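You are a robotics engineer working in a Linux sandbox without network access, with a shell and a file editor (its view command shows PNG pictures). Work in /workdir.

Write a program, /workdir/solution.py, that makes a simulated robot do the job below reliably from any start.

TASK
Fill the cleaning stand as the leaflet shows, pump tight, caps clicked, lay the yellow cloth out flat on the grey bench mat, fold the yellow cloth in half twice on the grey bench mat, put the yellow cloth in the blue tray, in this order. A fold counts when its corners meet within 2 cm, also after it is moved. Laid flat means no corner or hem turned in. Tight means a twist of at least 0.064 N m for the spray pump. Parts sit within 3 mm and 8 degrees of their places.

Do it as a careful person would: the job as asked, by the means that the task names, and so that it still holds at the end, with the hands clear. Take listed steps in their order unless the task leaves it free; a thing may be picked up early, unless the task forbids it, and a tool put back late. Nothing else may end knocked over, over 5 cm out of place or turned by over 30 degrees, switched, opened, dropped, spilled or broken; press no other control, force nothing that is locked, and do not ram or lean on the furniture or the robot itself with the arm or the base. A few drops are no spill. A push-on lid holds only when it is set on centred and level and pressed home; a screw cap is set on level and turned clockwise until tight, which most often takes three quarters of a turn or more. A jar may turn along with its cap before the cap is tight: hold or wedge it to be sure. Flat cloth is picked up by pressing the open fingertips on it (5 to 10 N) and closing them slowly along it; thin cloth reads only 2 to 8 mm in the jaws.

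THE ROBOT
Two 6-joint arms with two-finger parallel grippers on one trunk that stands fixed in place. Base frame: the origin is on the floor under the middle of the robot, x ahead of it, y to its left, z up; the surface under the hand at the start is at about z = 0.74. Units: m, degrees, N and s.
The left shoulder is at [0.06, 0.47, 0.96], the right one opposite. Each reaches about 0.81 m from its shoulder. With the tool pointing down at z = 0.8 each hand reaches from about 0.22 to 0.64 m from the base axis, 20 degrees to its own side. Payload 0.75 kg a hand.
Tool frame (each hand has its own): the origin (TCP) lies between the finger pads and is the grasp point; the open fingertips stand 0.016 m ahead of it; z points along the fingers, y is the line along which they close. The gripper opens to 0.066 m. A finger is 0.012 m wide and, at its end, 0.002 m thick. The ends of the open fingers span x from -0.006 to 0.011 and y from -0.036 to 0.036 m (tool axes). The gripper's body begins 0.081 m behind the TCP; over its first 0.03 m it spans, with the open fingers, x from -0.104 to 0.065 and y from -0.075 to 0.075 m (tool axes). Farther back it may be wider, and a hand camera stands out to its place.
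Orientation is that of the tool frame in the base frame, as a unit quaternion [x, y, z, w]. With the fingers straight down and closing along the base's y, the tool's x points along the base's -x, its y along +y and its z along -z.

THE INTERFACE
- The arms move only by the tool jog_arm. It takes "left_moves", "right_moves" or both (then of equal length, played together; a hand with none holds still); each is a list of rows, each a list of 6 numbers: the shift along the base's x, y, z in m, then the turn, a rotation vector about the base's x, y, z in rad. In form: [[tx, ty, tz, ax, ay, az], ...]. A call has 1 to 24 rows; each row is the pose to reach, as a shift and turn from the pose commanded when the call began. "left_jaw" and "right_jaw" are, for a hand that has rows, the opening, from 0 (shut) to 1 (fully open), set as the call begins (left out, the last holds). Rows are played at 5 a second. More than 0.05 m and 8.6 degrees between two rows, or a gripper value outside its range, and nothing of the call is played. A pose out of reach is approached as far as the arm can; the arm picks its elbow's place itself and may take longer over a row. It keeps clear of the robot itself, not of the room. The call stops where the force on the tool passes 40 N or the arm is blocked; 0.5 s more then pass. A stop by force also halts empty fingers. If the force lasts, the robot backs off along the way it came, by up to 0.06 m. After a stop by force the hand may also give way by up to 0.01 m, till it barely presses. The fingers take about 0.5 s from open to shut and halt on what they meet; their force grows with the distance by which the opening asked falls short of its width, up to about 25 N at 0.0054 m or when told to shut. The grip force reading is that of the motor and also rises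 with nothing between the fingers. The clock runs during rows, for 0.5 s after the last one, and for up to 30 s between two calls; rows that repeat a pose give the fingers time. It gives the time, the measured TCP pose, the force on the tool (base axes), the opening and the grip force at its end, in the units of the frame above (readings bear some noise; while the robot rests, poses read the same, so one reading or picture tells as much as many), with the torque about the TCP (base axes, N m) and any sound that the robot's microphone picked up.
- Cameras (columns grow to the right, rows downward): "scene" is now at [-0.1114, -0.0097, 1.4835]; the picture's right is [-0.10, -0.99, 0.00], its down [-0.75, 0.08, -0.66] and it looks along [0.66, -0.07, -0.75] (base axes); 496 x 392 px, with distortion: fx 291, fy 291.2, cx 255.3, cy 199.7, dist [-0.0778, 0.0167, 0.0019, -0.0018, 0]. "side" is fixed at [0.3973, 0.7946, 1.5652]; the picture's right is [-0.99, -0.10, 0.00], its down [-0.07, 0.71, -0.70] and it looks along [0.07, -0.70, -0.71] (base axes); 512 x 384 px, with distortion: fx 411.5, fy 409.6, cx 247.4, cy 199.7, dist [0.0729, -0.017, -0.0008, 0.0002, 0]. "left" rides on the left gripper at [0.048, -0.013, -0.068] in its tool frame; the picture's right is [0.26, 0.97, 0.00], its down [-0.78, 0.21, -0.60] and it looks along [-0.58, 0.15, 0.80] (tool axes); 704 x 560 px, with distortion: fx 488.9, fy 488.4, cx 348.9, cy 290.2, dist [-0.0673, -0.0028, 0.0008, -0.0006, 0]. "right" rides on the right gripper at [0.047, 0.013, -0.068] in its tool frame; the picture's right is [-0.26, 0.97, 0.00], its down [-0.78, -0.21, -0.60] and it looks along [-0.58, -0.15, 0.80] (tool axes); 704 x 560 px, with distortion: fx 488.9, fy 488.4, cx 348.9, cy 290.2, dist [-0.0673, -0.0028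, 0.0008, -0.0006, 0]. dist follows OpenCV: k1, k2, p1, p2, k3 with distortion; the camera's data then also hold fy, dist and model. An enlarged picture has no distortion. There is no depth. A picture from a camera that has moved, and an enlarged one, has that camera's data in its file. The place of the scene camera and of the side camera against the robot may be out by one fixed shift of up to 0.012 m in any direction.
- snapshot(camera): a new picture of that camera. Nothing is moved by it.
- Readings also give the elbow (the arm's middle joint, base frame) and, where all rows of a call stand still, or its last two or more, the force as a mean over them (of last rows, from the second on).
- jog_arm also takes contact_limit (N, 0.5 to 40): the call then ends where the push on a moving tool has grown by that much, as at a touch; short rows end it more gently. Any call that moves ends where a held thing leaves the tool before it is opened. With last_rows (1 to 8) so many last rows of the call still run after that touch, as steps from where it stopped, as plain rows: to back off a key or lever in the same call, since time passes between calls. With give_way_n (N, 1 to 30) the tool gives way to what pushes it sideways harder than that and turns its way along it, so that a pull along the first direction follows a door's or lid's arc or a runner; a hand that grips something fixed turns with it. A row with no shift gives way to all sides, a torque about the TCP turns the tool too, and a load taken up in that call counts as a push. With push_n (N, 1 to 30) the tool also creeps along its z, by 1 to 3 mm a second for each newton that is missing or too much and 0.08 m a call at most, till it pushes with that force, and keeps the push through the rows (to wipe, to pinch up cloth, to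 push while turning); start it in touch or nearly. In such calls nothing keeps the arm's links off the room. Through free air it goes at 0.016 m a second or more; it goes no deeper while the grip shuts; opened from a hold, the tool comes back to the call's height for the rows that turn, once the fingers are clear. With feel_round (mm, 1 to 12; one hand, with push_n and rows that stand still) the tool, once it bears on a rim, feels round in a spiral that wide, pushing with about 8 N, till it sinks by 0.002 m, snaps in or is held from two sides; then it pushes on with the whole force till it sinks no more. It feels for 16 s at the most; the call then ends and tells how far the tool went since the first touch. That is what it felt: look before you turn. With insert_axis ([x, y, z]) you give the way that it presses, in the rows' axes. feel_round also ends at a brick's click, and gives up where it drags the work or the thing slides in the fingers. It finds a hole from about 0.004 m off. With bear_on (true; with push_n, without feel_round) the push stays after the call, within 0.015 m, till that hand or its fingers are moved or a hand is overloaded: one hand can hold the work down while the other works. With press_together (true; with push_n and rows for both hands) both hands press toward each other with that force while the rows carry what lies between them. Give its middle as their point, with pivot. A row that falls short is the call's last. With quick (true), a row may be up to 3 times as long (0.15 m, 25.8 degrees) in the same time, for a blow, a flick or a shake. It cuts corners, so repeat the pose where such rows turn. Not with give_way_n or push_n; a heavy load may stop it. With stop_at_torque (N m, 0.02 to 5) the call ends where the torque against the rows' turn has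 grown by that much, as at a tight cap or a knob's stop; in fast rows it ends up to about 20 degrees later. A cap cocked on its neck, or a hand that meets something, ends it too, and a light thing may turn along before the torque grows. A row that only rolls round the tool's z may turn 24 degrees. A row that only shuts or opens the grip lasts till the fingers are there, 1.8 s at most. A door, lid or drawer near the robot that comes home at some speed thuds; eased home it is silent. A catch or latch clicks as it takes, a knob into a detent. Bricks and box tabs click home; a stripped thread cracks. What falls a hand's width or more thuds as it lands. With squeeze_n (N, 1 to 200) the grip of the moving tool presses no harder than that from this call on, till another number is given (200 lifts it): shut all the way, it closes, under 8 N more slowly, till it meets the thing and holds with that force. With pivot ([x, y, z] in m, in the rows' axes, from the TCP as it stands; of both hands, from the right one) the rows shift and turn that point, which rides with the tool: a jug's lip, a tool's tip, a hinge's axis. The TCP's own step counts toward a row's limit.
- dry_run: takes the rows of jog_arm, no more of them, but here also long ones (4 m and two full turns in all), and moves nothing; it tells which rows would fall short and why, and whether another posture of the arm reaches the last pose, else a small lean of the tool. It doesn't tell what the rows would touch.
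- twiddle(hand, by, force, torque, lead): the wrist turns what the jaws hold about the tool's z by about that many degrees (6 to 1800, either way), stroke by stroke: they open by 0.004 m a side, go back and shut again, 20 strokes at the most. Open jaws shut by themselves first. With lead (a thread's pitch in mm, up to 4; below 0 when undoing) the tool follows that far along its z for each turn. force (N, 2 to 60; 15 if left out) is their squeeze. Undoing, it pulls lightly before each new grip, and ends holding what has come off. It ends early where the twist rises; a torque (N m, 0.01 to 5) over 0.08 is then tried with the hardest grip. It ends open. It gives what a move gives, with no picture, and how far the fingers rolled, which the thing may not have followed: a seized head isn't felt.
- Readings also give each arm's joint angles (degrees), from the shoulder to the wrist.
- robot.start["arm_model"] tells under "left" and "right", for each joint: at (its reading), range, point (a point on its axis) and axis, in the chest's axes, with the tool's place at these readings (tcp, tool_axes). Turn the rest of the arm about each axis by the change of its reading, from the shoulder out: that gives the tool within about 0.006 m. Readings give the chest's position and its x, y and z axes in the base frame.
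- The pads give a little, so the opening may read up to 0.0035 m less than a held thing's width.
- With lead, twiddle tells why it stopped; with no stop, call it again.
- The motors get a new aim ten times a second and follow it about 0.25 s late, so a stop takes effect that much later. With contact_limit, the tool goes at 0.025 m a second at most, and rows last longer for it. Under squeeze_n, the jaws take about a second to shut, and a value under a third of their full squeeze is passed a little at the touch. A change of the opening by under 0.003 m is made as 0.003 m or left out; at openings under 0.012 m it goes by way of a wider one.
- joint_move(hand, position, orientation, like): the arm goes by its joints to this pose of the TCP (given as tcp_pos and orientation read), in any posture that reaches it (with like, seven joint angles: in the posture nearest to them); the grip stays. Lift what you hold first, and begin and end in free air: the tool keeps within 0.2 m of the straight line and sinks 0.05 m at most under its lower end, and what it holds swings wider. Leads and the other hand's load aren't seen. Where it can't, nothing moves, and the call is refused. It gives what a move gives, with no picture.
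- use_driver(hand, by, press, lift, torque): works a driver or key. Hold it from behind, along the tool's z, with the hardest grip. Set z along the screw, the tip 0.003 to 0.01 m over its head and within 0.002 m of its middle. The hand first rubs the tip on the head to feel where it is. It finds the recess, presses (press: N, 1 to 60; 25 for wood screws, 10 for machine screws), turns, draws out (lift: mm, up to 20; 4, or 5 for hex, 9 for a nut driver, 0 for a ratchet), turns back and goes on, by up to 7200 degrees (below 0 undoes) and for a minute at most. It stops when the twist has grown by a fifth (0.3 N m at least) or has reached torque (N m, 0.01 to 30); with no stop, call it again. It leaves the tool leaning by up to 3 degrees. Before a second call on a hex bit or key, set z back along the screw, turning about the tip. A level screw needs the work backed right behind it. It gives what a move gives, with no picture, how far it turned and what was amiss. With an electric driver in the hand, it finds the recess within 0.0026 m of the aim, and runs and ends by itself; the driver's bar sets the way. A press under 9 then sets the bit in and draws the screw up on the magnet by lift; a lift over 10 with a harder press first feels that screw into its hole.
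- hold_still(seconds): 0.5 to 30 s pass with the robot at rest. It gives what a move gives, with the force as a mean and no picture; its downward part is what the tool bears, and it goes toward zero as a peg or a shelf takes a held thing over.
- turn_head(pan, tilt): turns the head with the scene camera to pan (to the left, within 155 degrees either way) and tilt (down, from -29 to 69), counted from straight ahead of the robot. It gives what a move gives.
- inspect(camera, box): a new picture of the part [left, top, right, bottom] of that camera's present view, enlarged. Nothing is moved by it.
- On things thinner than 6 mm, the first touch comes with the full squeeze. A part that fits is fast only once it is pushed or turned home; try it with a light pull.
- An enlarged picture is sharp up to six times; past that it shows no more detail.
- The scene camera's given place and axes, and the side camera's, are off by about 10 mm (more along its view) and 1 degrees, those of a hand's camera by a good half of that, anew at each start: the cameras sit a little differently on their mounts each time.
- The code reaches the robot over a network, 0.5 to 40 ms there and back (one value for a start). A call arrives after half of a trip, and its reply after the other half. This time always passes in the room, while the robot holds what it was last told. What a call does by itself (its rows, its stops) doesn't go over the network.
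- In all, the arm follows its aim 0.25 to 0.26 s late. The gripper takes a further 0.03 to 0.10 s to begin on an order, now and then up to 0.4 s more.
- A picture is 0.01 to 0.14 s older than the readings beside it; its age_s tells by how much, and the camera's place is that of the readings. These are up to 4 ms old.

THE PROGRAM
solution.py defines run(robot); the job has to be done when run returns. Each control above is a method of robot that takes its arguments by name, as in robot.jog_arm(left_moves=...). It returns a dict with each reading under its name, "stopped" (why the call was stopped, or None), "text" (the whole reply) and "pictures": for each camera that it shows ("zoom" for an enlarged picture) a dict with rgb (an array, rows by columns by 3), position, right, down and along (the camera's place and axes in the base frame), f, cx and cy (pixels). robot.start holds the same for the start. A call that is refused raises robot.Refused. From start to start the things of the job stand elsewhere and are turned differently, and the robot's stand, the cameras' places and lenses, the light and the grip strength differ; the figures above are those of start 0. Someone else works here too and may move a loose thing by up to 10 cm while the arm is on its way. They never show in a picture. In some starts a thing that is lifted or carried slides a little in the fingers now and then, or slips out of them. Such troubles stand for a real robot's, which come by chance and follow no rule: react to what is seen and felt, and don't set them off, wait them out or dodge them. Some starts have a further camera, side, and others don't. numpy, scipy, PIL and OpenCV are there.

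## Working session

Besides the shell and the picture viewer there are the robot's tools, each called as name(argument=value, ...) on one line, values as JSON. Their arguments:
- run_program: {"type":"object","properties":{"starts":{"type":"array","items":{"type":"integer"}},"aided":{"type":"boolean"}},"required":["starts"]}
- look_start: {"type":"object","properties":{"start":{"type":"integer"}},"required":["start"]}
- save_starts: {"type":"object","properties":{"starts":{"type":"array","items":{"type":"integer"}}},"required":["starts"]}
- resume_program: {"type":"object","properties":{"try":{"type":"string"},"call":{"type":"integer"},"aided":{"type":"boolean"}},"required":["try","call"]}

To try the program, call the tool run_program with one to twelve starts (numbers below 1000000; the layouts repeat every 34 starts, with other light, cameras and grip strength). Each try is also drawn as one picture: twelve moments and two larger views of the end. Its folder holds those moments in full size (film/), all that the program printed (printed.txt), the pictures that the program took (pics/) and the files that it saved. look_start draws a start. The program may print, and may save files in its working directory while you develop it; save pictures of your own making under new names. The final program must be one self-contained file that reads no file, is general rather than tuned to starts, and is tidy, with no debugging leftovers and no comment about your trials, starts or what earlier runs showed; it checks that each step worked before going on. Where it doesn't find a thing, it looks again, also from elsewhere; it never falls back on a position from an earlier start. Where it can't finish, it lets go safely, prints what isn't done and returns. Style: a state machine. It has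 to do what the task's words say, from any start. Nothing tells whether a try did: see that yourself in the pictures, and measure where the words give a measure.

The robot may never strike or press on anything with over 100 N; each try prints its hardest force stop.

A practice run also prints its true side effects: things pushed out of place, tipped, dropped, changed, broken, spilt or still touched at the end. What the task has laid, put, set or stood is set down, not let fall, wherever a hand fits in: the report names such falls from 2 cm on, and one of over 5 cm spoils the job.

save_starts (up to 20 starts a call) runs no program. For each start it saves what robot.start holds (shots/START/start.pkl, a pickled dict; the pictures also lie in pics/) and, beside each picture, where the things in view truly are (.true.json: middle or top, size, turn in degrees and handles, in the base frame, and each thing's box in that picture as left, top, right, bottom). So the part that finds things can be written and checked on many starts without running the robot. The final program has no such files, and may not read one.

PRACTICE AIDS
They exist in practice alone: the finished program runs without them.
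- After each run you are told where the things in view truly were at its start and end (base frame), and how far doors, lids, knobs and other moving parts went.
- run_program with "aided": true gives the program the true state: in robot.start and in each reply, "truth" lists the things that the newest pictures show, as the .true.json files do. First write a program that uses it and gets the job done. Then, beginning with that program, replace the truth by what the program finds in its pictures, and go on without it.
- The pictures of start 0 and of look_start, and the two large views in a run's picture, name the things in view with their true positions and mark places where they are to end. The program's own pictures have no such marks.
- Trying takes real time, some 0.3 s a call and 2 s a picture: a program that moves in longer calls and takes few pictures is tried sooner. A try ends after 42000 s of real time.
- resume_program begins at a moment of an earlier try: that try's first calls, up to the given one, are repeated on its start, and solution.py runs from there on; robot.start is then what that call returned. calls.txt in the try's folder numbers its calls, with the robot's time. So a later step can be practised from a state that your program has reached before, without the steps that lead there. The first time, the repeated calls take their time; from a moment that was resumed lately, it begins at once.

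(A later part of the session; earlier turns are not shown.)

```bash
cd /workdir; cat parts/p40_arm.py parts/p72_mover.py parts/p80_outline.py
```

```text
# ---------------------------------------------------------------- moving the arms

ROW_SHIFT, ROW_TURN, MOST_ROWS = 0.048, 8.3 * DEG, 24
COMPLIANCE = np.array([0.25, 0.14, 0.13, 0.8, 0.8, 5.0]) * DEG  # of each joint, per N m


def straight(hand, start, end, step):
    """Poses on the straight way, turning the way round that the wrist can go."""
    move = start.offset_to(end)
    if length(move[3:]) > 1.5:
        halfway = forward(hand, (inverse(hand, start) + inverse(hand, end)) / 2).R
        move[3:] = min(move[3:], move[3:] - 2 * np.pi * unit(move[3:]),
                       key=lambda way: length(rotvec_of(turn(way / 2) @ start.R @ halfway.T)))
    return [Pose(start.p + move[:3] * s, turn(move[3:] * s) @ start.R) for s in eased(move, step)]


def by_joints(hand, start, end, step):
    """Poses on the way on which all joints turn evenly."""
    first, last = inverse(hand, start), inverse(hand, end)
    move = np.r_[start.offset_to(end)[:3], (last - first)[3:] * 1.2]
    return [forward(hand, first + (last - first) * s) for s in eased(move, step)]


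def eased(move, step):
    """The shares of a move that its rows reach; a fast move ends on a short row."""
    rows = max(length(move[:3]) / step, length(move[3:]) / (7.5 * DEG))
    count = max(1, int(np.ceil(rows)))
    shares = np.arange(1, count + 1) / count
    return np.r_[shares[:-1], 1 - 0.2 / count, 1] if rows > 0.5 and step > 0.015 else shares


def fits_rows(hand, aims):
    """Whether each step between these joint aims is short enough for a row."""
    poses = [forward(hand, aim) for aim in aims]
    steps = np.array([start.offset_to(end) for start, end in zip(poses, poses[1:])])
    return length(steps[:, :3]).max() < ROW_SHIFT and length(steps[:, 3:]).max() < ROW_TURN


class Arm:
    """One arm: where it truly is, and how far its soft, rubbing joints have to be led."""

    def __init__(self, hand, calibration, reply):
        self.hand = hand
        self.calibration = calibration
        self.read(reply)
        self.aim = self.q.copy()
        self.lean = np.zeros(6)
        self.anchored = False

    def read(self, reply):
        self.q = read_joints(self.hand, reply)
        self.width = reply[self.hand + "_grip_width"]
        self.force = np.array(reply[self.hand + "_contact_force"])
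        self.torque = np.array(reply[self.hand + "_wrist_torque"])

    @property
    def pose(self):
        return forward(self.hand, self.q + self.calibration.offsets(self.hand))

    def give(self, q):
        """How far each joint sags under its aim, and the half width of its friction band."""
        _, wrist, tool, axes = chain(self.hand, q)
        lever = (length((wrist - SHOULDER[self.hand])[:2]) + length((tool.p - SHOULDER[self.hand])[:2])) / 2
        hanging = -np.cross(axes[3:5], tool.p - wrist)[:, 2]
        sag = np.array([0, 3.0 * lever - 0.15, 0.4, 1.7 * hanging[0], 1.7 * hanging[1] - 0.05, 0])
        band = np.array([0.2, 0.45 + 1.6 * lever, 0.5, 0.35, 0.3, 0.3])
        return sag * DEG, band * DEG

    def aims_along(self, poses):
        """Joint aims that lead the true tool through the poses."""
        aims, place = [], self.q.copy()
        for pose in poses:
            q = inverse(self.hand, pose) - self.calibration.offsets(self.hand)
            sag, band = self.give(q)
            moves = np.abs(q - place) > 0.25 * DEG
            self.lean = np.where(moves, np.sign(q - place), self.lean * [0.5, 1, 0.8, 0.5, 0.5, 0.5])
            place = np.where(moves, q, place)
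            aims.append(q - sag + self.lean * band)
        return aims

    def pushing(self, force):
        """The change of the joints' aims that makes a blocked tool push with that force."""
        return COMPLIANCE * (force @ jacobian(self.hand, self.q)[:3])


class Cell:
    """The robot with both arms and its cameras."""

    def __init__(self, robot):
        self.robot = robot
        self.calibration = Calibration()
        self.arms = {hand: Arm(hand, self.calibration, robot.start) for hand in HANDS}
        self.lens = dict(robot.start["pictures"])
        self.heard = ""

    def call(self, control, **arguments):
        try:
            reply = getattr(self.robot, control)(**arguments)
        except self.robot.Refused as refusal:
            raise Trouble(f"{control} was refused: {refusal}") from refusal
        for arm in self.arms.values():
            if arm.hand + "_tcp_pos" in reply:
                arm.read(reply)
        self.heard += reply["text"]
        return reply

    def anchor(self, hand, pose):
        """Go there by the joints, through free air; afterwards the commanded pose is known."""
        arm = self.arms[hand]
        aim = arm.aims_along([pose])[-1]
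        commanded = forward(hand, aim)
        self.call("joint_move", hand=hand, position=commanded.p.tolist(),
                  orientation=Rotation.from_matrix(commanded.R).as_quat().tolist())
        arm.aim, arm.anchored = aim, True

    def play(self, aims, jaws=None, **options):
        """Send joint aims, a list for each hand, as rows; returns why the robot stopped, if it did."""
        rows = {hand: [self.arms[hand].aim] for hand in aims}
        for k in range(max(len(own) for own in aims.values())):
            for parts in itertools.count(1):
                legs = {hand: np.linspace(rows[hand][-1], own[min(k, len(own) - 1)], parts + 1) for hand, own in aims.items()}
                if all(fits_rows(hand, leg) for hand, leg in legs.items()):
                    break
            for hand, leg in legs.items():
                rows[hand] += list(leg[1:])
        pending = {hand: own[1:] for hand, own in rows.items()}
        stopped = None
        while any(pending.values()) and not stopped:
            arguments = dict(options)
            for hand in aims:
                arm, batch = self.arms[hand], pending[hand][:MOST_ROWS]
                start = forward(hand, arm.aim)
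                arguments[hand + "_moves"] = [start.offset_to(forward(hand, aim)).tolist() for aim in batch]
                if jaws and hand in jaws:
                    arguments[hand + "_jaw"] = float(np.clip(jaws[hand] / JAW_SPAN, 0, 1))
                arm.aim, pending[hand] = batch[-1], pending[hand][MOST_ROWS:]
            reply = self.call("jog_arm", **arguments)
            stopped = reply["stopped"] or ("a pose was out of reach" if "out of reach" in reply["text"] else None)
        if stopped:
            for hand in aims:
                self.lose_anchor(hand)
        return stopped

    def lose_anchor(self, hand):
        """The robot has changed the arm's aim by itself, to about the one that keeps the arm where it is."""
        arm = self.arms[hand]
        arm.aim, arm.anchored = arm.q - arm.give(arm.q)[0], False

    def follow(self, paths, jaws=None, **options):
        """Lead the hands through lists of true poses."""
        stopped = self.play({hand: self.arms[hand].aims_along(path) for hand, path in paths.items()}, jaws, **options)
        if stopped:
            raise Trouble("the move was stopped: " + stopped)

    def move(self, hand, pose, step=0.04, jaw=None, **options):
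        self.move_both({hand: pose}, step, None if jaw is None else {hand: jaw}, **options)

    def move_both(self, poses, step=0.04, jaws=None, **options):
        self.follow({hand: straight(hand, self.arms[hand].pose, pose, step) for hand, pose in poses.items()}, jaws, **options)

    def grip(self, jaws, rows=1, **options):
        """Stand still while the fingers go to these openings."""
        self.play({hand: [self.arms[hand].aim] * rows for hand in jaws}, jaws, **options)

    def view(self, camera, around=None, margin=0.0):
        """A new picture, or the part of it around some points, enlarged, with a margin in metres."""
        if around is None:
            picture = self.lens[camera] = self.call("snapshot", camera=camera)["pictures"][camera]
        else:
            whole, points = self.placed(camera, self.lens[camera]), np.reshape(around, (-1, 3))
            pixels = whole.project(points)
            half = np.ptp(pixels, axis=0) / 2 + margin / whole.pixel_size(points.mean(0))
            half = whole.size * np.clip((half / whole.size).max(), 1 / 12, 0.5)
            middle = np.clip((pixels.min(0) + pixels.max(0)) / 2, half, whole.size - half)
            box = np.rint(np.r_[middle - half, middle + half]).astype(int).tolist()
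            picture = self.call("inspect", camera=camera, box=box)["pictures"]["zoom"]
        view = self.placed(camera, picture)
        view.postures = {hand: (arm.q, arm.width) for hand, arm in self.arms.items()}
        self.hide_arms(view)
        return view

    def placed(self, camera, picture):
        basis = given_pose(picture) if camera == "scene" else self.arms[camera].q
        return View(picture, camera, basis, self.calibration.camera_pose(camera, basis))

    def hide_arms(self, view):
        pieces = []
        for hand, (q, width) in view.postures.items():
            pieces += arm_pieces(hand, q + self.calibration.offsets(hand), width)[:6 if hand == view.camera else None]
        hide_pieces(view, pieces)


def looking_at(hand, place, yaw, target):
    """The tool pose at this place whose camera has the target between and above the fingers."""
    pose = Pose(place, tool_down(yaw))
    for _ in range(3):
        camera = pose * CAMERA_MOUNT[hand]
        pose.R = turn_between(camera.R @ unit([0, -0.08, 1]), unit(target - camera.p)) @ pose.R
    return pose


class Mover:
    """Takes the hands through free air."""

    def __init__(self, bench):
        self.bench, self.cell, self.planner = bench, bench.cell, Planner(bench)

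    def travel(self, goals, width=None, load=None):
        """Go to a pose for each hand, on a clear route; load is the grip on a part that comes along."""
        arms, paths = self.cell.arms, {}
        for hand, goal in goals.items():
            legs = self.planner.route(hand, arms[hand].pose, goal, max(arms[hand].width, width or 0), load)
            paths[hand] = [pose for leg in legs for pose in leg + leg[-1:]][:-1]
        self.cell.follow(paths, None if width is None else dict.fromkeys(goals, width))
        for hand, goal in goals.items():
            if length(arms[hand].pose.p - goal.p) > 0.009:
                self.cell.anchor(hand, goal)
            if length(arms[hand].pose.p - goal.p) > 0.014:
                raise Trouble(f"the {hand} hand falls short")

    def park(self, hands=HANDS):
        away = {hand: PARKED[hand] for hand in hands if length(self.cell.arms[hand].pose.p - PARKED[hand].p) > 0.03}
        if away:
            self.travel(away)

    def withdraw(self, hand):
        """Open the fingers and take the hand up and away, from wherever it has come to a stop."""
        arm = self.cell.arms[hand]
        if length(arm.pose.p - PARKED[hand].p) > 0.03:
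            if arm.width < 0.055:
                self.cell.grip({hand: arm.width + 0.012}, 2, squeeze_n=200)
            back = arm.pose * HOVER
            rise = UP * max(0, TABLE + 0.15 - arm.pose.p[2])
            high = pulled_in(hand, back.shifted(rise + 0.03 * unit(at_height(PARKED[hand].p - back.p, 0))))
            self.cell.play({hand: arm.aims_along(straight(hand, arm.pose, back, 0.012) + straight(hand, back, high, 0.025))})
            self.cell.anchor(hand, high)
            try:
                self.park([hand])
            except Trouble:
                self.cell.anchor(hand, PARKED[hand])


# ---------------------------------------------------------------- seeing the cloth

CLOTH_SIDE, LAYER = 0.30, 0.004
OUTLINE_STEP = 0.002


def cloth_mask(view):
    """The pixels of the largest yellow patch."""
    redness, blueness, bright = np.moveaxis(tones(view), -1, 0)
    yellow = (blueness < -0.4) & (redness > -0.15) & (redness < 0.1 - 0.22 * blueness) & (bright > -1.8)
    yellow = cv2.morphologyEx(yellow.astype(np.uint8), cv2.MORPH_OPEN, np.ones((3, 3)))
    count, labels, stats, _ = cv2.connectedComponentsWithStats(yellow)
    if count < 2 or stats[1:, cv2.CC_STAT_AREA].max() < 300:
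        raise Trouble("the cloth is not in sight")
    return ndimage.binary_fill_holes(labels == 1 + stats[1:, cv2.CC_STAT_AREA].argmax())


class Corner:
    """A corner of the cloth's outline: where it is, the ways along its two edges, and how like a sewn corner it is."""

    def __init__(self, points, shown, index):
        self.index, self.place = index, points[index]
        near, far = (points.take(index + np.array([steps, -steps]), 0, mode="wrap") for steps in (5, 22))
        self.edges = unit(far - near)
        self.inward = unit(self.edges.sum(0))
        tip_angle, angle = angle_between(*(near - self.place)), angle_between(*(far - self.place))
        self.quality = ramp(tip_angle, 140 * DEG, 100 * DEG) * ramp(angle, 135 * DEG, 100 * DEG)
        self.sharpness = ramp(angle, 80 * DEG, 50 * DEG)
        self.quality *= shown.take(index + np.arange(-10, 11), mode="wrap").all()


class Outline:
    """The cloth's outline, anticlockwise, as one picture shows it if the cloth lies so many layers high."""

    def __init__(self, view, layers=1):
        self.view, self.mask = view, cloth_mask(view)
        contours = cv2.findContours(self.mask.astype(np.uint8), cv2.RETR_EXTERNAL, cv2.CHAIN_APPROX_NONE)[0]
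        pixels = ndimage.gaussian_filter1d(max(contours, key=len)[:, 0].astype(float), 1.2, 0, mode="wrap")
        points = view.on_level(pixels, TABLE + layers * LAYER)
        area = np.cross(points, np.roll(points, -1, 0))[:, 2].sum() / 2
        points, self.area = points[::int(np.sign(area))], abs(area)
        run = np.r_[0, np.cumsum(length(np.diff(points, axis=0)))]
        self.points = np.array([np.interp(np.arange(0, run[-1], OUTLINE_STEP), run, axis) for axis in points.T]).T
        self.shown = view.shows(view.project(self.points), 3)
        self.middle = (self.points.min(0) + self.points.max(0)) / 2
        bend = sum(self.bends(steps) for steps in (4, 8, 14)) / 3
        peaks = np.flatnonzero((bend == ndimage.maximum_filter1d(bend, 25, mode="wrap")) & (bend > 35 * DEG))
        self.corners = [Corner(self.points, self.shown, index) for index in peaks]

    def bends(self, steps):
        """How far the outline turns left at each point, taken over so many steps either way."""
        before, after = self.points - np.roll(self.points, steps, 0), np.roll(self.points, -steps, 0) - self.points
        return np.arctan2(np.cross(before, after)[:, 2], (before * after).sum(1))

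    def run_between(self, first, second):
        """The length of the outline from one corner on to the other."""
        return (second.index - first.index) % len(self.points) * OUTLINE_STEP

    def quad(self):
        """The four outermost points: near left, near right, far right, far left."""
        skew = cv2.minAreaRect(self.points[:, :2].astype(np.float32))[2]
        skew = ((skew + 45) % 90 - 45) * DEG
        return np.array([self.points[(self.points @ heading(skew + way * DEG)).argmax()] for way in (135, 225, 315, 45)])

    def height_on_ray(self, eye, point):
        """Where the ray from another eye to a point of the table first meets this picture's cloth, from below; or None."""
        ray = point + np.outer(np.arange(0, 0.07, 0.002), (eye - point) / (eye - point)[2])
        pixels = self.view.project(ray)
        meets = self.view.pick(self.mask, pixels) & self.view.shows(pixels)
        return ray[meets.argmax()] if meets.any() else None


def corner_near(outlines, place, inward, reach):
    """Where the outlines have a corner that opens that way, within reach of the place; or None."""
    found = [corner.place for outline in outlines for corner in outline.corners
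             if corner.quality > 0.15 and length(corner.place - place) < reach and corner.inward @ inward > 0.8]
    return np.mean(found, 0) if found else None


def sides_of(quad):
    """The lengths of the near, right, far and left side."""
    return length(np.roll(quad, -1, 0) - quad)


def area_of(quad):
    return length(np.cross(quad[2] - quad[0], quad[3] - quad[1])) / 2
```

```bash
cd /workdir; cat parts/p75_stand.py
```

```text
# ---------------------------------------------------------------- filling the stand

CLICK_FORCES = (9, 15, 21, 27, 33, 39)
COLLAR_GRIP, COLLAR_SQUEEZE = (0.0645, 0.014, 0.002), 16
STROKE_STEP, TURN_BETWEEN_LOOKS = 8 * DEG, 300 * DEG
THREAD_TRAVEL, BOTTLE_PLAY = 0.0045, 0.006
TIGHT_TWIST, TWIST_READINGS = 0.145, 5
NUDGES = np.array([[0, 0, 0], [0, 0, 0], [1, 1, 0], [-1, -1, 0], [1, -1, 0], [-1, 1, 0]]) * MM


def seat_of(name, base):
    return base.pose * Pose(np.r_[HOLES.get(name, (0, 0))[:2], MOUNTS[name][1]] * MM, np.eye(3))


def entry_of(name):
    return (MOUNTS[name][2] - MOUNTS[name][1]) * MM


def wobble(shift, rise, tilt):
    return twists(np.diag([shift, shift, rise]), np.eye(3)[:2] * tilt)


class Fitter(Mover):
    """Picks the parts up and mounts them."""

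    def __init__(self, bench):
        super().__init__(bench)
        self.hand, self.load, self.origin = "left", None, None
        self.twists = []

    @property
    def arm(self):
        return self.cell.arms[self.hand]

    def use(self, hand):
        self.park(set(HANDS) - {hand})
        self.hand = hand

    def glide(self, *legs):
        """Go straight from pose to pose; each leg is a pose and the length of the rows that lead to it."""
        starts = [self.arm.pose] + [pose for pose, _ in legs]
        self.cell.follow({self.hand: [pose for start, (end, step) in zip(starts, legs)
                                      for pose in straight(self.hand, start, end, step)]})

    def plan(self, name):
        """The next transfer of a part, and whether it leads to the part's seat."""
        start, end = self.bench.things[name].pose, seat_of(name, self.bench.things[MOUNTS[name][0]])
        end = Pose(end.p, np.eye(3))
        direct = self.planner.transfer(name, start, end, entry_of(name))
        if direct and direct.cost < 90:
            return direct, True
        relay = self.planner.relay(name, start, end, entry_of(name))
        if not direct and not relay:
            raise Trouble(f"no grip on the {name} is within reach")
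        return (relay, False) if relay and (not direct or relay.cost < direct.cost) else (direct, True)

    def hover_over(self, grip, tool, gap):
        """Go near a part with open fingers, and look whether and exactly where it is; returns the tool pose to suit."""
        name = grip.name
        thing = self.bench.things[name]
        before = thing.pose
        self.travel({self.hand: tool * HOVER}, grip.opening(gap))
        views, others = [self.cell.view(self.hand)], self.bench.others(name)
        found = Thing(thing.shape, before)
        if name in self.bench.mounted:
            edges = fit_edges(found, views, wobble(1.5 * MM, 1.5 * MM, 2 * DEG), others)
        else:
            edges = home_in(found, views, others)
        note("  hover", name, edges, before.offset_to(found.pose)[:3] * 1e3)
        if edges < (0.35 if name in self.bench.mounted else 0.52):
            self.bench.forget(name)
            raise Trouble(f"the {name} is not where it was")
        thing.pose = found.pose
        tool = (found.pose * before.inverse() * tool if is_lying(thing)
                else tool.shifted(found.point(grip.height) - before.world(UP * grip.height)))
        if self.bench.arm_room(self.hand, tool, self.arm.width, [name, MOUNTS[name][0]][:1 + (MOUNTS[name][0] in PARTS)]) < -MM:
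            raise Trouble(f"the {name} needs another grip")
        return tool

    def reach_round(self, grip, tool):
        """Bring the open fingers round a part."""
        self.glide((tool.toward(tool * HOVER, 0.25), 0.025), (tool, 0.008))
        note("  at", self.arm.pose.offset_to(tool)[:3] * 1e3)
        if length(self.arm.pose.p - tool.p) > 0.007:
            raise Trouble(f"the fingers did not get round the {grip.name}")

    def close_on(self, grip, squeeze):
        opening = self.arm.width
        self.cell.grip({self.hand: 0}, 2, squeeze_n=squeeze)
        note("  width", self.arm.width * 1e3, grip.width * 1e3)
        if not 0.65 * grip.width < self.arm.width < grip.width + 0.004:
            self.let_go(opening)
            raise Trouble(f"the fingers did not close on the {grip.name}")

    def pick(self, transfer):
        grip = transfer.grip
        self.use(transfer.hand)
        self.reach_round(grip, self.hover_over(grip, transfer.pick.tool, transfer.pick.gap))
        self.close_on(grip, grip.part.squeeze)
        part = self.bench.things.pop(grip.name)
        axis = self.arm.pose.R.T @ part.pose.R[:, 2] * [1, 0, 1]
        middle = self.arm.pose.local(part.point(grip.height)) * [1, 0, 1]
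        grip.held = Pose(middle - unit(axis) * grip.height, turn_between(grip.held.R[:, 2], axis) @ grip.held.R)
        self.load, self.origin = grip, self.arm.pose
        self.glide((self.arm.pose.shifted(UP * 0.03), 0.012))
        self.check_hold()

    def check_hold(self):
        grip = self.load
        if self.arm.width < grip.width * 0.4:
            self.load = None
            raise Trouble(f"the {grip.name} has slipped out of the fingers")

    def carry(self, goal):
        self.travel({self.hand: goal}, load=self.load)
        self.check_hold()

    def let_go(self, width):
        """Open the fingers and draw them back."""
        self.cell.grip({self.hand: width}, squeeze_n=200)
        self.load = None
        clear = self.arm.pose * HOVER
        self.glide((self.arm.pose.toward(clear, 0.3), 0.01), (clear, 0.025))
        if not self.arm.anchored:
            self.cell.anchor(self.hand, clear)

    def set_down(self, tool, place):
        """Put the load down at a place on the bench, with the tool about at that pose."""
        grip = self.load
        self.carry(tool.shifted(UP * 0.028))
        self.refit_load([self.cell.view(self.hand)])
        self.glide((self.tool_for(place).shifted(-UP * 0.002), 0.007))
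        self.let_go(grip.opening(0.012))
        self.bench.things[grip.name] = Thing(grip.part.shape, place)
        if home_in(self.bench.things[grip.name], [self.cell.view(self.hand)], self.bench.others(grip.name)) < 0.45:
            self.bench.forget(grip.name)
            raise Trouble(f"the {grip.name} did not stay where it was put")

    def put_back(self):
        """Put the load, if there is one, down where it was taken; if that has failed before, right below the hand."""
        grip, origin = self.load, self.origin
        if grip:
            self.origin = None
            if origin:
                self.carry(origin.shifted(UP * 0.028))
                self.glide((origin, 0.007))
            else:
                drop = (self.arm.pose * grip.held).world(grip.part.skin)[:, 2].min() - TABLE
                path = straight(self.hand, self.arm.pose, self.arm.pose.shifted(-UP * drop), 0.007)
                self.cell.play({self.hand: self.arm.aims_along(path)}, contact_limit=20)
            self.let_go(grip.opening(0.012))

    def tool_for(self, place):
        """The tool pose, turned as little as may be, that holds the load's axis on that of the place."""
        held, tool = self.load.held, self.arm.pose
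        R = turn_between(tool.R @ held.R[:, 2], place.R[:, 2]) @ tool.R
        return Pose(place.p - R @ held.p, R)

    def refit_load(self, views):
        """Find how the part sits in the fingers now."""
        grip, held, tool, others = self.load, self.load.held, self.arm.pose, self.bench.others()
        thing, pivot = Thing(grip.part.shape, tool * held), tool.R @ held.R[:, 2] * grip.height
        x, y, z = tool.R.T
        freedom = twists([x * 1.5 * MM, y * 0.5 * MM, z * 1.5 * MM], [y * 2.5 * DEG, x * 0.7 * DEG, z * 0.7 * DEG], pivot)
        edges = fit_edges(thing, views, freedom, others)
        if edges < 0.6:
            other = Thing(thing.shape, tool * held)
            for step in (2.0, 1.0):
                steps = np.arange(-6, 7)[:, None] * step
                take_best(other, views, grid_of(twists(steps * x * MM), twists(steps * z * MM),
                                                twists(turns=steps * y * 2 * DEG, about=pivot)), others, step * MM)
            edges, thing = max((edges, thing), (fit_edges(other, views, freedom, others) - 0.03, other), key=lambda pair: pair[0])
        note("  in hand", edges, (tool.inverse() * thing.pose).p * 1e3 - held.p * 1e3,
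             angle_between(thing.pose.R[:, 2], tool.R @ held.R[:, 2]) / DEG)
        grip.held = tool.inverse() * thing.pose

    def sight_seat(self):
        """Look at the held part and its seat together; returns the seat as the hand's camera has it."""
        bench, name = self.bench, self.load.name
        base_name = MOUNTS[name][0]
        base = bench.things[base_name]
        rim = seat_of(name, base).p + UP * entry_of(name)
        views = [self.cell.view(self.hand), self.cell.view("scene", rim + UP * 0.02, 0.07)]
        others = bench.others(base_name) + [Thing(PARTS[name].shape, self.arm.pose * self.load.held)]
        if base_name != "stand":
            note("  base", fit_edges(base, views, wobble(0.7 * MM, 0.5 * MM, 1 * DEG), others))
        near = Thing(base.shape, base.pose)
        e1 = fit_edges(near, views[:1], twists(np.diag([1.5, 1.5, 0.5]) * MM), others)
        far = Thing(base.shape, near.pose)
        e2 = fit_edges(far, views[1:], twists(views[1].pose.R.T[:2] * 2 * MM), others)
        note("  sight", e1, e2, (near.pose.p - base.pose.p) * 1e3, (far.pose.p - near.pose.p) * 1e3)
        views[1].pose = views[1].pose.shifted(near.pose.p - far.pose.p)
        self.refit_load(views)
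        return seat_of(name, near)

    def insert(self):
        """Lower the load into its seat; where it lands on the rim, lift it, look and try again."""
        entry = entry_of(self.load.name)
        caught = max(entry - 0.008, 0)
        self.cell.heard = ""
        for nudge in NUDGES:
            seat = self.sight_seat()
            goal = self.tool_for(Pose(seat.p + nudge, np.eye(3)))
            self.glide((goal.shifted(UP * (entry + 0.006)), 0.008), (goal.shifted(UP * caught), 0.004))
            note("  caught", goal.shifted(UP * caught).offset_to(self.arm.pose)[:3] * 1e3)
            if self.arm.pose.p[2] < goal.p[2] + caught + 0.005:
                self.glide((goal.shifted(-UP * 0.0015), 0.005))
                note("  in", goal.offset_to(self.arm.pose)[:3] * 1e3)
                if self.arm.pose.p[2] < goal.p[2] + 0.005:
                    return seat
            self.glide((goal.shifted(UP * (entry + 0.012)), 0.008))
            self.check_hold()
        raise Trouble(f"the {self.load.name} does not go into its place")

    def press_home(self, name):
        """Press on the cap with the shut fingertips, harder and harder, till it clicks; returns whether it did."""
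        cap, R = self.bench.things[name], self.arm.pose.R
        tips = np.concatenate(finger_pieces(0)[:2]) @ R.T
        weights = np.exp((tips[:, 2].min() - tips[:, 2]) / (0.7 * MM))
        touch = Pose(cap.point(cap.shape.height) - weights @ tips / weights.sum(), R)
        self.travel({self.hand: touch.shifted(UP * 0.025)}, 0)
        self.cell.heard = ""
        self.glide((touch.shifted(UP * 0.008), 0.008), (touch.shifted(-UP * 0.001), 0.003))
        rest = self.arm.aim
        for force in CLICK_FORCES:
            if "snap" not in self.cell.heard and self.arm.anchored and self.arm.force[2] < 33:
                self.cell.play({self.hand: [rest + self.arm.pushing(-UP * force)] * 2})
                note("  press", force, (self.arm.pose.p - touch.p) * 1e3, self.arm.force)
        self.glide((self.arm.pose.shifted(UP * 0.02), 0.008))
        self.let_go(0.04)
        return "snap" in self.cell.heard

    def sight_mounted(self, name, seat):
        """The part, as the cameras see it on or about its seat, and the share of its edges that show."""
        views = [self.cell.view(self.hand), self.cell.view("scene", seat.p + UP * 0.04, 0.07)]
        thing, others, axis = Thing(PARTS[name].shape, seat), self.bench.others(name), seat.R[:, 2]
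        take_best(thing, views, twists(np.outer(np.arange(-8 if name == "spray pump" else -2, 9) * MM, axis)), others)
        edges = fit_edges(thing, views, wobble(1 * MM, 1.5 * MM, 2.5 * DEG), others)
        if edges < 0.55:
            other, leans = Thing(thing.shape, seat), np.arange(-24, 25, 4)[:, None] * DEG
            take_best(other, views, grid_of(twists(np.outer(np.arange(0, 26, 3) * MM, axis)),
                                            *(twists(turns=leans * way, about=axis * 0.012) for way in np.eye(3)[:2])),
                      others, 2 * MM)
            rival = fit_edges(other, views, wobble(2 * MM, 2 * MM, 3 * DEG), others)
            if rival > edges + 0.08:
                return other, rival
        return thing, edges

    def check_mount(self, name, seat):
        """Look whether the part sits in its place; if it leans or stands proud there, note how."""
        thing, edges = self.sight_mounted(name, seat)
        off = thing.pose.p - seat.p
        note("  mounted", name, edges, off * 1e3, angle_between(thing.pose.R[:, 2], UP) / DEG)
        if edges < 0.4:
            self.bench.forget(name)
            raise Trouble(f"the {name} is not in its place")
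        self.bench.things[name] = thing
        if length(off[:2]) > 0.004 or off[2] > 0.005 or angle_between(thing.pose.R[:, 2], UP) > 7 * DEG:
            self.bench.mounted.discard(name)
            raise Trouble(f"the {name} does not sit right")
        if name in HOLES:
            thing.pose.p[2] = seat.p[2]
        self.bench.mounted.add(name)

    def screwing_stroke(self):
        """A grip on the pump's collar from above, and the longest clockwise run of tool poses that is clear."""
        pump, best = self.bench.things["spray pump"], (0, None, None)
        for lean in (0, 6, 12, 18):
            grip = Grip("spray pump", lean * DEG, *COLLAR_GRIP)
            tools = [Pose(pump.point(grip.height) - UP * grip.height, rot_z(-yaw)) * grip.held.inverse()
                     for yaw in np.arange(0, 2 * np.pi, STROKE_STEP)]
            clear = [all(within_reach("left", pose) and self.bench.arm_room(
                "left", pose, grip.opening(0.014), ["spray pump", "spray bottle"]) > 0.003 for pose in (tool, tool * HOVER))
                for tool in tools]
            for fits, run in itertools.groupby(zip(clear * 2, tools * 2), key=lambda pair: pair[0]):
                run = [tool for _, tool in run]
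                if fits and len(run) - lean > best[0]:
                    best = len(run) - lean, grip, run
        if not best[1]:
            raise Trouble("the hand has no room to turn the pump")
        return best[1:]

    def wedging(self, aim, force):
        """The joint aim, with the wrist led aside so that one finger jams the bottle in its hole with that force."""
        side = unit(at_height(forward(self.hand, aim).R[:, 1], 0))
        wrist = jacobian(self.hand, aim)[:3, 3:5]
        lead = np.linalg.lstsq(wrist, side * BOTTLE_PLAY, rcond=None)[0] + COMPLIANCE[3:5] * (force * side @ wrist)
        return aim + np.r_[0, 0, 0, lead, 0]

    def feels_tight(self):
        """Whether the twist has stayed high over the last readings."""
        return len(self.twists) >= TWIST_READINGS and np.mean(self.twists[-TWIST_READINGS:]) > TIGHT_TWIST

    def twist(self, tools, wedge):
        """Turn the held pump through these poses and read the twist on the way; returns how many it went through."""
        arm, done = self.arm, 0
        aims = arm.aims_along(tools)
        for rows in np.array_split(aims, max(1, len(aims) // 6)):
            if self.cell.play({self.hand: [self.wedging(aim, wedge) for aim in rows]}) or arm.width < 0.015:
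                raise Trouble("the pump has slipped in the fingers")
            done += len(rows)
            self.twists.append(-arm.torque @ arm.pose.R[:, 2])
            note("  twisted", done, "%.2f" % self.twists[-1], tools[done - 1].offset_to(arm.pose)[:3] * 1e3, arm.force, arm.width)
            probe("twist")
            if self.feels_tight():
                break
        self.cell.play({self.hand: [aims[done - 1]]})
        return done

    def tighten(self, wedge):
        """Screw the pump on, stroke by stroke, till it feels tight or it is time to look at it."""
        self.use("left")
        grip, tools = self.screwing_stroke()
        first = self.hover_over(grip, tools[0], 0.014)
        tools = [tool.shifted(first.p - tools[0].p) for tool in tools]
        turned = 0
        while True:
            self.reach_round(grip, tools[0])
            self.close_on(grip, COLLAR_SQUEEZE)
            done = self.twist(tools, wedge)
            turned += done * STROKE_STEP
            if self.feels_tight() or turned > TURN_BETWEEN_LOOKS:
                return self.let_go(grip.opening(0.014))
            self.cell.grip({self.hand: grip.opening(0.014)})
            self.cell.follow({self.hand: [tool.toward(tool * HOVER, 0.2) for tool in tools[done - 1::-1]]})

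    def screwed_down(self):
        """How far the pump has gone down the bottle's neck."""
        seat = seat_of("spray pump", self.bench.things["spray bottle"])
        self.check_mount("spray pump", seat)
        return seat.p[2] - self.bench.things["spray pump"].pose.p[2]
```

```bash
cd /workdir; cat parts/p65_bench.py parts/p70_plan.py; cat dev/e7.py dev/e_probe.py dev/mk.py dev/t_cplan.py dev/harness.py
```

```text
# ---------------------------------------------------------------- the bench

PARKED = {"left": Pose([0.22, 0.56, 1.05], tool_down(0)), "right": Pose([0.24, -0.52, 1.05], tool_down(0))}
# Viewpoints round the stand: x from the stand, y, z and the hand's yaw in degrees.
VIEWPOINTS = {"left": [(-0.20, 0.46, 0.97, -50), (-0.30, 0.34, 1.03, -80), (-0.26, 0.17, 0.96, -5),
                       (-0.08, 0.10, 0.96, 60), (-0.07, 0.34, 0.99, -55)],
              "right": [(-0.07, -0.12, 0.96, 40), (-0.08, -0.12, 1.08, 120), (-0.07, -0.30, 0.96, 120),
                        (-0.23, -0.30, 1.02, 30), (-0.29, -0.14, 0.98, 70)]}
PLATFORM_EDGE = np.array([0.178, 0.862])  # x and z of the upper front edge of the robot's body
IN_REACH = np.min([length((CELLS - SHOULDER[hand])[..., :2]) for hand in HANDS], 0) < 0.76


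class Bench:
    """Where the things on the bench are, and how much room there is between them."""

    def __init__(self, cell):
        self.cell = cell
        self.things = {}
        self.mounted = set()
        self.mat = np.ones(CELLS.shape[:2], bool)
        self.heap = np.zeros(CELLS.shape[:2])

    def survey(self):
        """Look round the stand with all cameras, calibrate them, and find everything."""
        cell = self.cell
        cell.call("turn_head", pan=3, tilt=50)
        wide = cell.view("scene")
        guesses = likely_poses(FIXTURES["stand"][1], [wide], find_mat([wide]), 1)
        if not guesses:
            raise Trouble("the stand is not in sight")
        stand = guesses[0][1].p + UP * 0.03
        views = [cell.view("scene", stand + [-0.1, 0, 0], 0.27), cell.view("scene", stand + [0.1, -0.04, 0.08], 0.22)]
        views += self.look_round(stand)
        support = cell.calibration.solve(views)
        if any(sum(count >= 12 for view, count in zip(views, support) if view.camera == camera) < least
               for camera, least in (("scene", 1), ("left", 3), ("right", 3))):
            raise Trouble("the cameras do not see enough of the same features")
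        wide.pose = cell.calibration.camera_pose("scene", wide.basis)
        for view in views + [wide]:
            cell.hide_arms(view)
        self.mat = find_mat([wide])
        self.things = {"leaflet": find_leaflet(cell.calibration.landmarks, at_height(stand, TABLE), self.mat, wide)}
        views += self.overview()
        for name in list(FIXTURES) + list(PARTS):
            if not self.locate(name, views) and name in ("stand", "tray"):
                raise Trouble(f"the {name} is not in sight")

    def look_round(self, target):
        """Pictures of a place from both hands' cameras, taken from all sides."""
        cell, views = self.cell, []
        for spots in zip(*VIEWPOINTS.values()):
            cell.move_both({hand: looking_at(hand, [min(target[0], 0.62) + x, y, z], yaw * DEG, target + [0.02, 0, 0.02])
                            for hand, (x, y, z, yaw) in zip(VIEWPOINTS, spots)}, 0.045, dict.fromkeys(HANDS, JAW_SPAN))
            views += [cell.view(hand) for hand in HANDS]
        cell.move_both(PARKED, 0.045)
        return views

    def mat_point(self, ahead, right):
        """The point of the mat that far from its near left corner."""
        cells = CELLS[self.mat]
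        return np.array([cells[:, 0].min() + ahead, cells[:, 1].max() - right, TABLE])

    def overview(self):
        """Enlarged pictures of the whole mat; they also tell where the cloth lies."""
        views = [self.cell.view("scene", self.mat_point(0.21, right), 0.2) for right in (0.17, 0.46, 0.72)]
        self.mark_cloth(views)
        return views

    def mark_cloth(self, views):
        cloth = ndimage.binary_opening(votes(views, CELLS, 8, 0, "yellow") > 0.4)
        self.heap = np.minimum(0.006 * cloth + ndimage.distance_transform_edt(cloth) * CELL, 0.055)

    def open_cells(self, but):
        """The cells on and beside the mat on which no other thing is known to stand."""
        allowed = ndimage.binary_dilation(self.mat, iterations=4) & IN_REACH
        for name, thing in self.things.items():
            if name == "leaflet":
                local = thing.pose.local(CELLS)
                allowed &= (local[..., 2] > 0) | (np.abs(local[..., 1]) > LEAFLET.size[1] / 2)
            elif name != but and {name, but} - {"block", "post", "dust brush"}:
                allowed &= ~ndimage.binary_fill_holes(thing.distance(CELLS + UP * 0.011) < 0.004)
        return allowed

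    def others(self, *but):
        return [thing for name, thing in self.things.items() if name not in but]

    def locate(self, name, views):
        """Search the views for a thing, in each way that it may rest; returns whether it was found."""
        shape, *rests = FIXTURES[name] if name in FIXTURES else (PARTS[name].shape, *PARTS[name].rests)
        allowed, matches = self.open_cells(name), []
        for rest in rests:
            colour, edges, thing = search(shape, rest, views, allowed, self.others(name, "post"))
            if colour > 0.2 and edges > 0.33 or name == "tray" and colour > 0.4:
                matches.append((edges * colour ** 0.3, thing))
                if edges > 0.6:
                    break
        if not matches:
            self.things.pop(name, None)
            return False
        thing = self.things[name] = max(matches, key=lambda match: match[0])[1]
        if name == "dust brush" and "block" in self.things and "post" not in self.things:
            block = self.things["block"].pose.p
            self.things["post"] = Thing(POST, Pose(at_height(2 * block - thing.pose.p, TABLE), np.eye(3)))
        return True

    def forget(self, name):
        self.things.pop(name, None)
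        self.mounted.discard(name)

    def refresh(self, more_views=()):
        """Check that the loose parts are where they were, and search for those that are not."""
        views = self.overview() + list(more_views)
        for name in [name for name in PARTS if name in self.things and name not in self.mounted]:
            thing, others = Thing(PARTS[name].shape, self.things[name].pose), self.others(name)
            share = colour_share(name, thing, views, others)
            if share is not None and share < 0.3 and fit_edges(thing, views, table_freedom(thing, 2 * MM), others) < 0.45:
                del self.things[name]
        for name in PARTS:
            if name not in self.things:
                self.locate(name, views)

    def room(self, points, ignore=()):
        """How far each of the points keeps from the things and the robot's body."""
        heap = cell_values(self.heap, points) * ("cloth" not in ignore)
        room = np.where(heap > 0, np.maximum(points[:, 2] - TABLE - heap, 0.004), 1.0)
        room = np.minimum(room, length(np.maximum(points[:, ::2] - PLATFORM_EDGE, 0)))
        for name, thing in self.things.items():
            if name not in ignore:
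                room = np.minimum(room, thing.distance(points))
        return room

    def arm_room(self, hand, pose, width, ignore=()):
        """How far the arm keeps from everything; the fingers may come nearer than the rest, and reach the table."""
        points = arm_skin(hand, pose, width)
        fingers, rest = points[:len(FINGER_SKIN)], points[len(FINGER_SKIN):]
        rest = rest[(rest[:, 2] < TABLE + 0.18) | (self.things["leaflet"].distance(rest) < 0.05)]
        room = min(self.room(fingers, ignore).min(), 3 * (fingers[:, 2].min() - TABLE) + 0.008)
        return min(room, self.room(rest, ignore).min() - 0.006, rest[:, 2].min() - TABLE - 0.01) if len(rest) else room


# ---------------------------------------------------------------- planning grips and routes

HOVER = Pose([0.018, 0, -0.06], np.eye(3))
PICKING_GAPS, LEAVING_GAPS = (0.02, 0.008), (0.009,)
LEAST_ROOM, GOOD_ROOM = 0.0005, 0.012


def posture_cost(hand, pose):
    """How awkward the arm's posture is, counted like degrees of lean."""
    q = inverse(hand, pose) / DEG
    return abs(q[5]) / 20 + abs(q[3]) / 8 + max(0, 36 - q[2]) * 0.7 + max(0, q[4] - 105)


def pulled_in(hand, pose):
    """The pose, brought toward the shoulder if the arm falls short of it."""
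    inward = unit((SHOULDER[hand] - pose.p) * [1, 1, 0])
    for shift in np.arange(0, 0.15, 0.005):
        if inverse(hand, pose.shifted(inward * shift))[2] > 20 * DEG:
            break
    return pose.shifted(inward * shift)


class Stance:
    """A tool pose round a part, with the gap that the open fingers leave, and what it costs."""

    def __init__(self, cost, tool=None, gap=0.0):
        self.cost, self.tool, self.gap = cost, tool, gap


class Transfer:
    """A way to take a part from one pose to another."""

    def __init__(self, cost, hand, grip, pick, place):
        self.cost, self.hand, self.grip, self.pick, self.place = cost + pick.cost + place.cost, hand, grip, pick, place


def grips_between(name, start, end, mounting):
    """The grips, with their costs, that may serve to take a part from one pose to the other."""
    part, upright = PARTS[name], [abs(pose.R[2, 2]) > 0.7 for pose in (start, end)]
    if all(upright):
        leans = [(abs(lean) * (1 if lean >= 0 else 1.5), lean) for lean in range(-40, 41, 5)]
    elif any(upright):
        leans = [(abs(size - 46) + 12 * (lean > 0), lean) for size in range(38, 71, 8) for lean in (-size, size)]
    else:
        leans = [(abs(size - 90), lean) for size in (66, 90, 110) for lean in (-size, size)]
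    grips = []
    for k, (height, ahead) in enumerate(part.grips[:1 if mounting else None]):
        if not all(upright):
            ahead = max(ahead, 0.018 - part.shape.radius_at(height))
        grips += [(cost + 15 * k, Grip(name, lean * DEG, height, ahead)) for cost, lean in leans]
    return sorted(grips, key=lambda pair: pair[0])


class Planner:
    """Finds grips and routes that the arms can reach and that keep clear of the things."""

    def __init__(self, bench):
        self.bench = bench

    def stance(self, hand, grip, pose, gaps, rise, worst=np.inf, base=None):
        """The best stance round the axis of a part at that pose, which has to go up or down by rise there."""
        if abs(pose.R[2, 2]) > 0.7:
            rolls = [(0, roll) for roll in np.arange(0, 360, 12) * DEG]
        else:
            upward = bearing(pose.R.T @ UP * np.sign(-grip.held.R[2, 0]))
            rolls = [(abs(off) * 0.7, upward + off * DEG) for off in (-30, -15, 0, 15, 30)]
        tools = [(cost, pose * Pose(np.zeros(3), rot_z(roll)) * grip.held.inverse()) for cost, roll in rolls]
        tools = [(cost + posture_cost(hand, tool), tool) for cost, tool in tools if tool.R[2, 2] < -0.3 and all(
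            within_reach(hand, near) for near in (tool, tool.shifted(UP * rise), tool * HOVER))]
        best, ignore = Stance(worst), [grip.name, base]
        for (cost, tool), gap in itertools.product(sorted(tools, key=lambda pair: pair[0]), gaps):
            cost += (gaps[0] - gap) / MM
            if cost < best.cost:
                room = GOOD_ROOM
                for near in (tool, tool.toward(tool * HOVER, 0.4), tool * HOVER, tool.shifted(UP * rise)):
                    room = room if room < LEAST_ROOM else min(room, self.bench.arm_room(hand, near, grip.opening(gap), ignore))
                cost += 30 * (1 - room / GOOD_ROOM) + 40 * (room < 0.003)
                if room >= LEAST_ROOM and cost < best.cost:
                    best = Stance(cost, tool, gap)
        return best

    def transfer(self, name, start, end, rise, worst=np.inf):
        """The best single transfer of a part between two poses, or None; it has a rise where it is mounted."""
        best, base = None, MOUNTS[name][0] if rise and MOUNTS[name][0] in PARTS else None
        for (cost, grip), hand in itertools.product(grips_between(name, start, end, rise > 0), HANDS):
            limit = (best.cost if best else worst) - cost
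            if limit > 0:
                place = self.stance(hand, grip, end, LEAVING_GAPS, rise + 0.025, limit, base)
                pick = place.tool and self.stance(hand, grip, start, PICKING_GAPS, 0.03, limit - place.cost)
                if pick and pick.tool:
                    best = Transfer(cost, hand, grip, pick, place)
        return best

    def free_spots(self, name):
        """Roomy places on the mat that both hands reach, the nearest to the stand first."""
        bench = self.bench
        cells = CELLS[::8, ::8][ndimage.binary_erosion(bench.mat & (bench.heap == 0), iterations=10)[::8, ::8]]
        cells = cells[(bench.room(cells + UP * 0.02, [name]) > 0.055) & (cells[:, 0] > 0.27)]
        far = np.max([length((cells - SHOULDER[hand])[:, :2]) for hand in HANDS], 0)
        return cells[np.argsort(far + 0.3 * length(cells - bench.things["stand"].pose.p))]

    def relay(self, name, start, end, rise):
        """The first of two transfers by way of a free spot on the mat, or None."""
        rest, best = PARTS[name].rests[0 if name != "dust brush" else 1], None
        for spot in self.free_spots(name)[:40:4]:
            for yaw in rest.yaws[::4]:
                between = Pose(spot, rot_z(yaw)) * rest.pose
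                second = self.transfer(name, between, end, rise, best.cost if best else np.inf)
                first = second and self.transfer(name, start, between, 0, best.cost - second.cost if best else np.inf)
                if first:
                    first.cost += second.cost
                    best = first
            if best and best.cost < 70:
                break
        return best

    def route(self, hand, start, goal, width, load=None, step=0.04):
        """Poses that go up as far as is needed, across, and down to the goal; load is the grip on a part."""
        cargo = load.held.world(load.part.skin) if load else np.zeros((0, 3))
        ignore, lowest = [load.name] if load else [], np.r_[cargo, finger_skin(width)]

        def room(pose):
            own = self.bench.arm_room(hand, pose, width, ignore)
            return min(own, self.bench.room(pose.world(cargo), ignore).min(), pose.world(cargo)[:, 2].min() - TABLE) if load else own

        at_ends = [min(room(pose), 0.016) - 0.003 for pose in (start, goal)]
        for level in np.arange(0.02, 0.3, 0.02):
            tops = [pulled_in(hand, pose.shifted(UP * max(0, TABLE + level - pose.world(lowest)[:, 2].min())))
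                    for pose in (start, goal)]
            if any(room(pose) < least for end, top, least in zip((start, goal), tops, at_ends)
                   for pose in straight(hand, end, top, 0.015)):
                continue
            for way in (straight, by_joints):
                probes = way(hand, *tops, 0.015)
                if all(within_reach(hand, pose, 10 * DEG) for pose in probes) and all(
                        room(pose) > min(0.016, *(least + 0.4 * length(pose.p - end.p) for end, least in zip((start, goal), at_ends)))
                        for pose in probes):
                    legs = [straight(hand, start, tops[0], 0.03), way(hand, *tops, step), straight(hand, tops[1], goal, 0.03)]
                    return [leg for leg, (a, b) in zip(legs, ((start, tops[0]), tops, (tops[1], goal)))
                            if leg is legs[1] or length(a.p - b.p) > 0.002]
        raise Trouble(f"the {hand} hand finds no clear route")


exec(open('/workdir/dev/e_common.py').read())
exec(open('/workdir/dev/e_probe.py').read())
VARIANT['brush']=[0,0.015][S%2]
def exp(robot):
    global JOB
    JOB=Job(robot)
    if S in OVERDO:
        old=JOB.tighten
        def tighten():
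            nxt=old()
            if 'spray pump' in JOB.fastened:
                global TIGHT_TWIST,TURN_BETWEEN_LOOKS
                note('OVERDO'); TIGHT_TWIST=0.9; TURN_BETWEEN_LOOKS=0; JOB.fitter.tighten(13); note('down',JOB.fitter.screwed_down()); probe('mounted','spray pump')
            return nxt
        JOB.tighten=tighten
    JOB.run()
OVERDO=(71,38)
def cloth_truth(tag):
    t=TAP.truth.get('yellow cloth')
    if not t: return
    C=np.array(t['own_corners']); D=length(C[:,None]-C[None])
    note('  TRUE',tag,'open',t['lies_open'],'top',t['top_z'],(C*1e3).ravel().round().astype(int),'d01 12 23 30 02 13',(D[[0,1,2,3,0,1],[1,2,3,0,2,3]]*1e3).round().astype(int))
def probe(tag,name=None):
    c,b=JOB.cell,JOB.bench
    if tag=='survey':
        v=c.calibration.values; pickle.dump(v,open('cal.pkl','wb')); save(b)
        note('  found',[(n[-6:],((t.point(t.shape.height/2)-TAP.truth[n]['centre'])*1e3).round(1).tolist()) for n,t in b.things.items() if n in TAP.truth and n in PARTS],'missing',set(PARTS)-set(b.things))
    elif tag=='twist':
        T=TAP.last['left_wrist_torque']; a=c.arms['left']; lag=(a.aim-a.q)[5]/DEG
        c.view('scene',b.things['spray bottle'].point(0.06),0.07); p,bo=TAP.truth.get('spray pump'),TAP.truth.get('spray bottle')
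        if p and bo: note('  TRUE twist Tz',T[2],'lag %.2f'%lag,'pump',p['yaw'],'bottle',bo['yaw'],'rel',(p['yaw']-bo['yaw']+180)%360-180,'z',p['centre'][2],bo['centre'][2],'tilt',p['tilt'],bo['tilt'])
    elif tag=='mounted':
        save(b)
        if TAP.truth: note('  TRUE',name,tru(name),tru(MOUNTS[name][0]))
    elif tag=='judge':
        save(b); cloth_truth(tag)
    elif TAP.truth:
        tips=[a.pose.p for h,a in c.arms.items() if h in JOB.folder.holding]
        pts=np.array(tips+[np.array(p) for p in TAP.truth['yellow cloth']['own_corners']]+[at_height(p,TABLE) for p in tips])
        c.view('scene',pts,0.05); cloth_truth(tag)
"""mk.py exp.py -> solution.py = parts + experiment (which defines exp(robot))"""
import sys,build
src=build.source().replace('def run(robot)','def run_job(robot)')
src+='\n\nimport sys,traceback,pickle,time\nsys.path.insert(0,"/workdir/dev")\nfrom harness import Tap\ncv2.setNumThreads(1)\n'+open(sys.argv[1]).read()+'''
def run(robot):
    global note,TAP
    TAP=Tap(robot); note=TAP.note
    try: exp(TAP)
    except Exception: note(traceback.format_exc())
    TAP.end()
'''
open('/workdir/solution.py','w').write(src); compile(src,'solution.py','exec')
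"""cloth planning on all layouts from true corners"""
from t_plan import *
np.set_printoptions(precision=2,suppress=True,linewidth=200)
sol.note=lambda *a:None
class C:
    def __init__(s,p,e1,e2): s.place=at_height(p,0.743); s.edges=np.array([unit(at_height(e1,0)),unit(at_height(e2,0))]); s.inward=unit(s.edges.sum(0)); s.quality=1
def tilt(P): return '%d'%round(angle_between(P.R[:,2],-UP)/DEG)
for s in (map(int,sys.argv[1:]) if len(sys.argv)>1 else range(34)):
    b,tr=layout(s); T=truth(s); t0=time.time()
    for n in MOUNTS: b.things[n].pose=seat_of(n,b.things[MOUNTS[n][0]])
    F=Folder(b); pl=F.work_place(); out='%2d t %.2f %.2f pl %.3f %+.3f '%(s,*tr[:2],pl[0],pl[1]-tr[1])
    c=np.array(T['yellow cloth']['own_corners']); a=unit(at_height(c[2]-c[3],0)); n=np.cross(UP,a)
    c3,c2=C(c[3],a,n),C(c[2],n,-a)
    try: p,w=F.plan_hang(pl,c3,c2); out+='| hang '+' '.join('%d/%s'%(x.cost,tilt(x.tool)) for x in p.values())
    except Trouble as e: out+='| nohang '+str(e)[4:16]
    try: p,w=F.plan_drag(pl,c3); out+='| drag '+' '.join('%s%d'%(h[0],x.cost) for h,x in p.items())+'>'+tilt(list(w[-1].values())[0])
    except Trouble as e: out+='| nodrag '+str(e)
    X,Y=AHEAD,LEFT; q=np.array([pl+Y*0.15,pl-Y*0.15,pl-Y*0.15+X*0.3,pl+Y*0.15+X*0.3])
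    try:
        p,w=F.plan_hang(pl,C(q[0],-Y,X),C(q[1],X,Y)); out+='| again '+' '.join('%d'%x.cost for x in p.values())
        for ahead in np.arange(0.37,0.2,-0.01):
            try: w=[F.level_with(p,pl,0.135,0,*sp) for sp in ((ahead,0.32),(ahead-0.02,0.265),(ahead/2+0.04,0.165),(0.1,0.06),(0.02,0.012))]; break
            except Trouble: pass
        out+=' lay %.2f '%ahead+','.join(tilt(x['left']) for x in w)
    except Trouble as e: out+='| noagain '+str(e)
    p=F.plan_fold(q,{'left':0.05,'right':0.95},1); out+='| f1 '+' '.join('%.0f/%s'%(x.cost,x.tool and tilt(x.tool)) for x in p.values())
    q=np.array([pl+Y*0.15+X*0.03,pl-Y*0.15+X*0.03,pl-Y*0.15+X*0.18,pl+Y*0.15+X*0.18])
    out+='| f2 '+' '.join('%.0f'%F.plan_fold(np.roll(q,-f,0),{h:0.5},2)[h].cost for f in (1,3) for h in HANDS)
    print(out,'%.1fs'%(time.time()-t0),flush=True)
"""Dev wrapper: logs calls and notes; used as solution.py's helper."""
import pickle,time,re,os,sys,traceback
import numpy as np
np.set_printoptions(precision=2,suppress=True,linewidth=220)
class Tap:
    def __init__(s,robot):
        s.r=robot; s.Refused=robot.Refused; s.start=robot.start; s.n=0; s.t=0; s.f=open('log.pkl','wb'); s.txt=open('notes.txt','w'); s.truth={}; s.t0=time.time(); s.npic=0; s.tag=''
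        s.keep('start',{},robot.start)
    def keep(s,name,k,r):
        for t in r.get('truth',[]): s.truth[t['name']]=t
        s.t=r.get('t',s.t); s.last=r
        e={a:b for a,b in r.items() if a!='pictures'}; e['pics']={c:{a:b for a,b in p.items() if a!='rgb'} for c,p in r['pictures'].items()}; e['n']=s.n; e['args']=k
        if name!='start':
            import cv2
            for c,p in r['pictures'].items():
                os.makedirs('img',exist_ok=True); cv2.imwrite('img/%04d.png'%s.n,p['rgb'][...,::-1],[cv2.IMWRITE_PNG_COMPRESSION,1])
        pickle.dump((name,e),s.f); s.f.flush()
        extra=[l for l in r.get('text','').split('\n') if not re.match(r"(t:|left[_ ]|right[_ ]|chest |head pan|taken|[\d.]+ times|truth)",l) and l.strip()]
        if name!='start' and (extra or r.get('stopped')): s.note('  <',name,r.get('stopped') or '','|',' / '.join(extra)[:300])
    def __getattr__(s,name):
        def f(**k):
            try: r=getattr(s.r,name)(**k)
            except s.Refused as e: s.note('  < REFUSED',name,e); raise
            s.n+=1; s.keep(name,k,r); return r
        return f
    def note(s,*w): print('[%d %.0fs]'%(s.n,s.t),*w,file=s.txt,flush=True)
    def end(s): s.note('END wall %.0f cpu %.0f'%(time.time()-s.t0,time.process_time()))
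def read_log(run):
    f=open(run+'/log.pkl','rb'); L=[]
    while True:
        try: L.append(pickle.load(f))
        except Exception: return L
```

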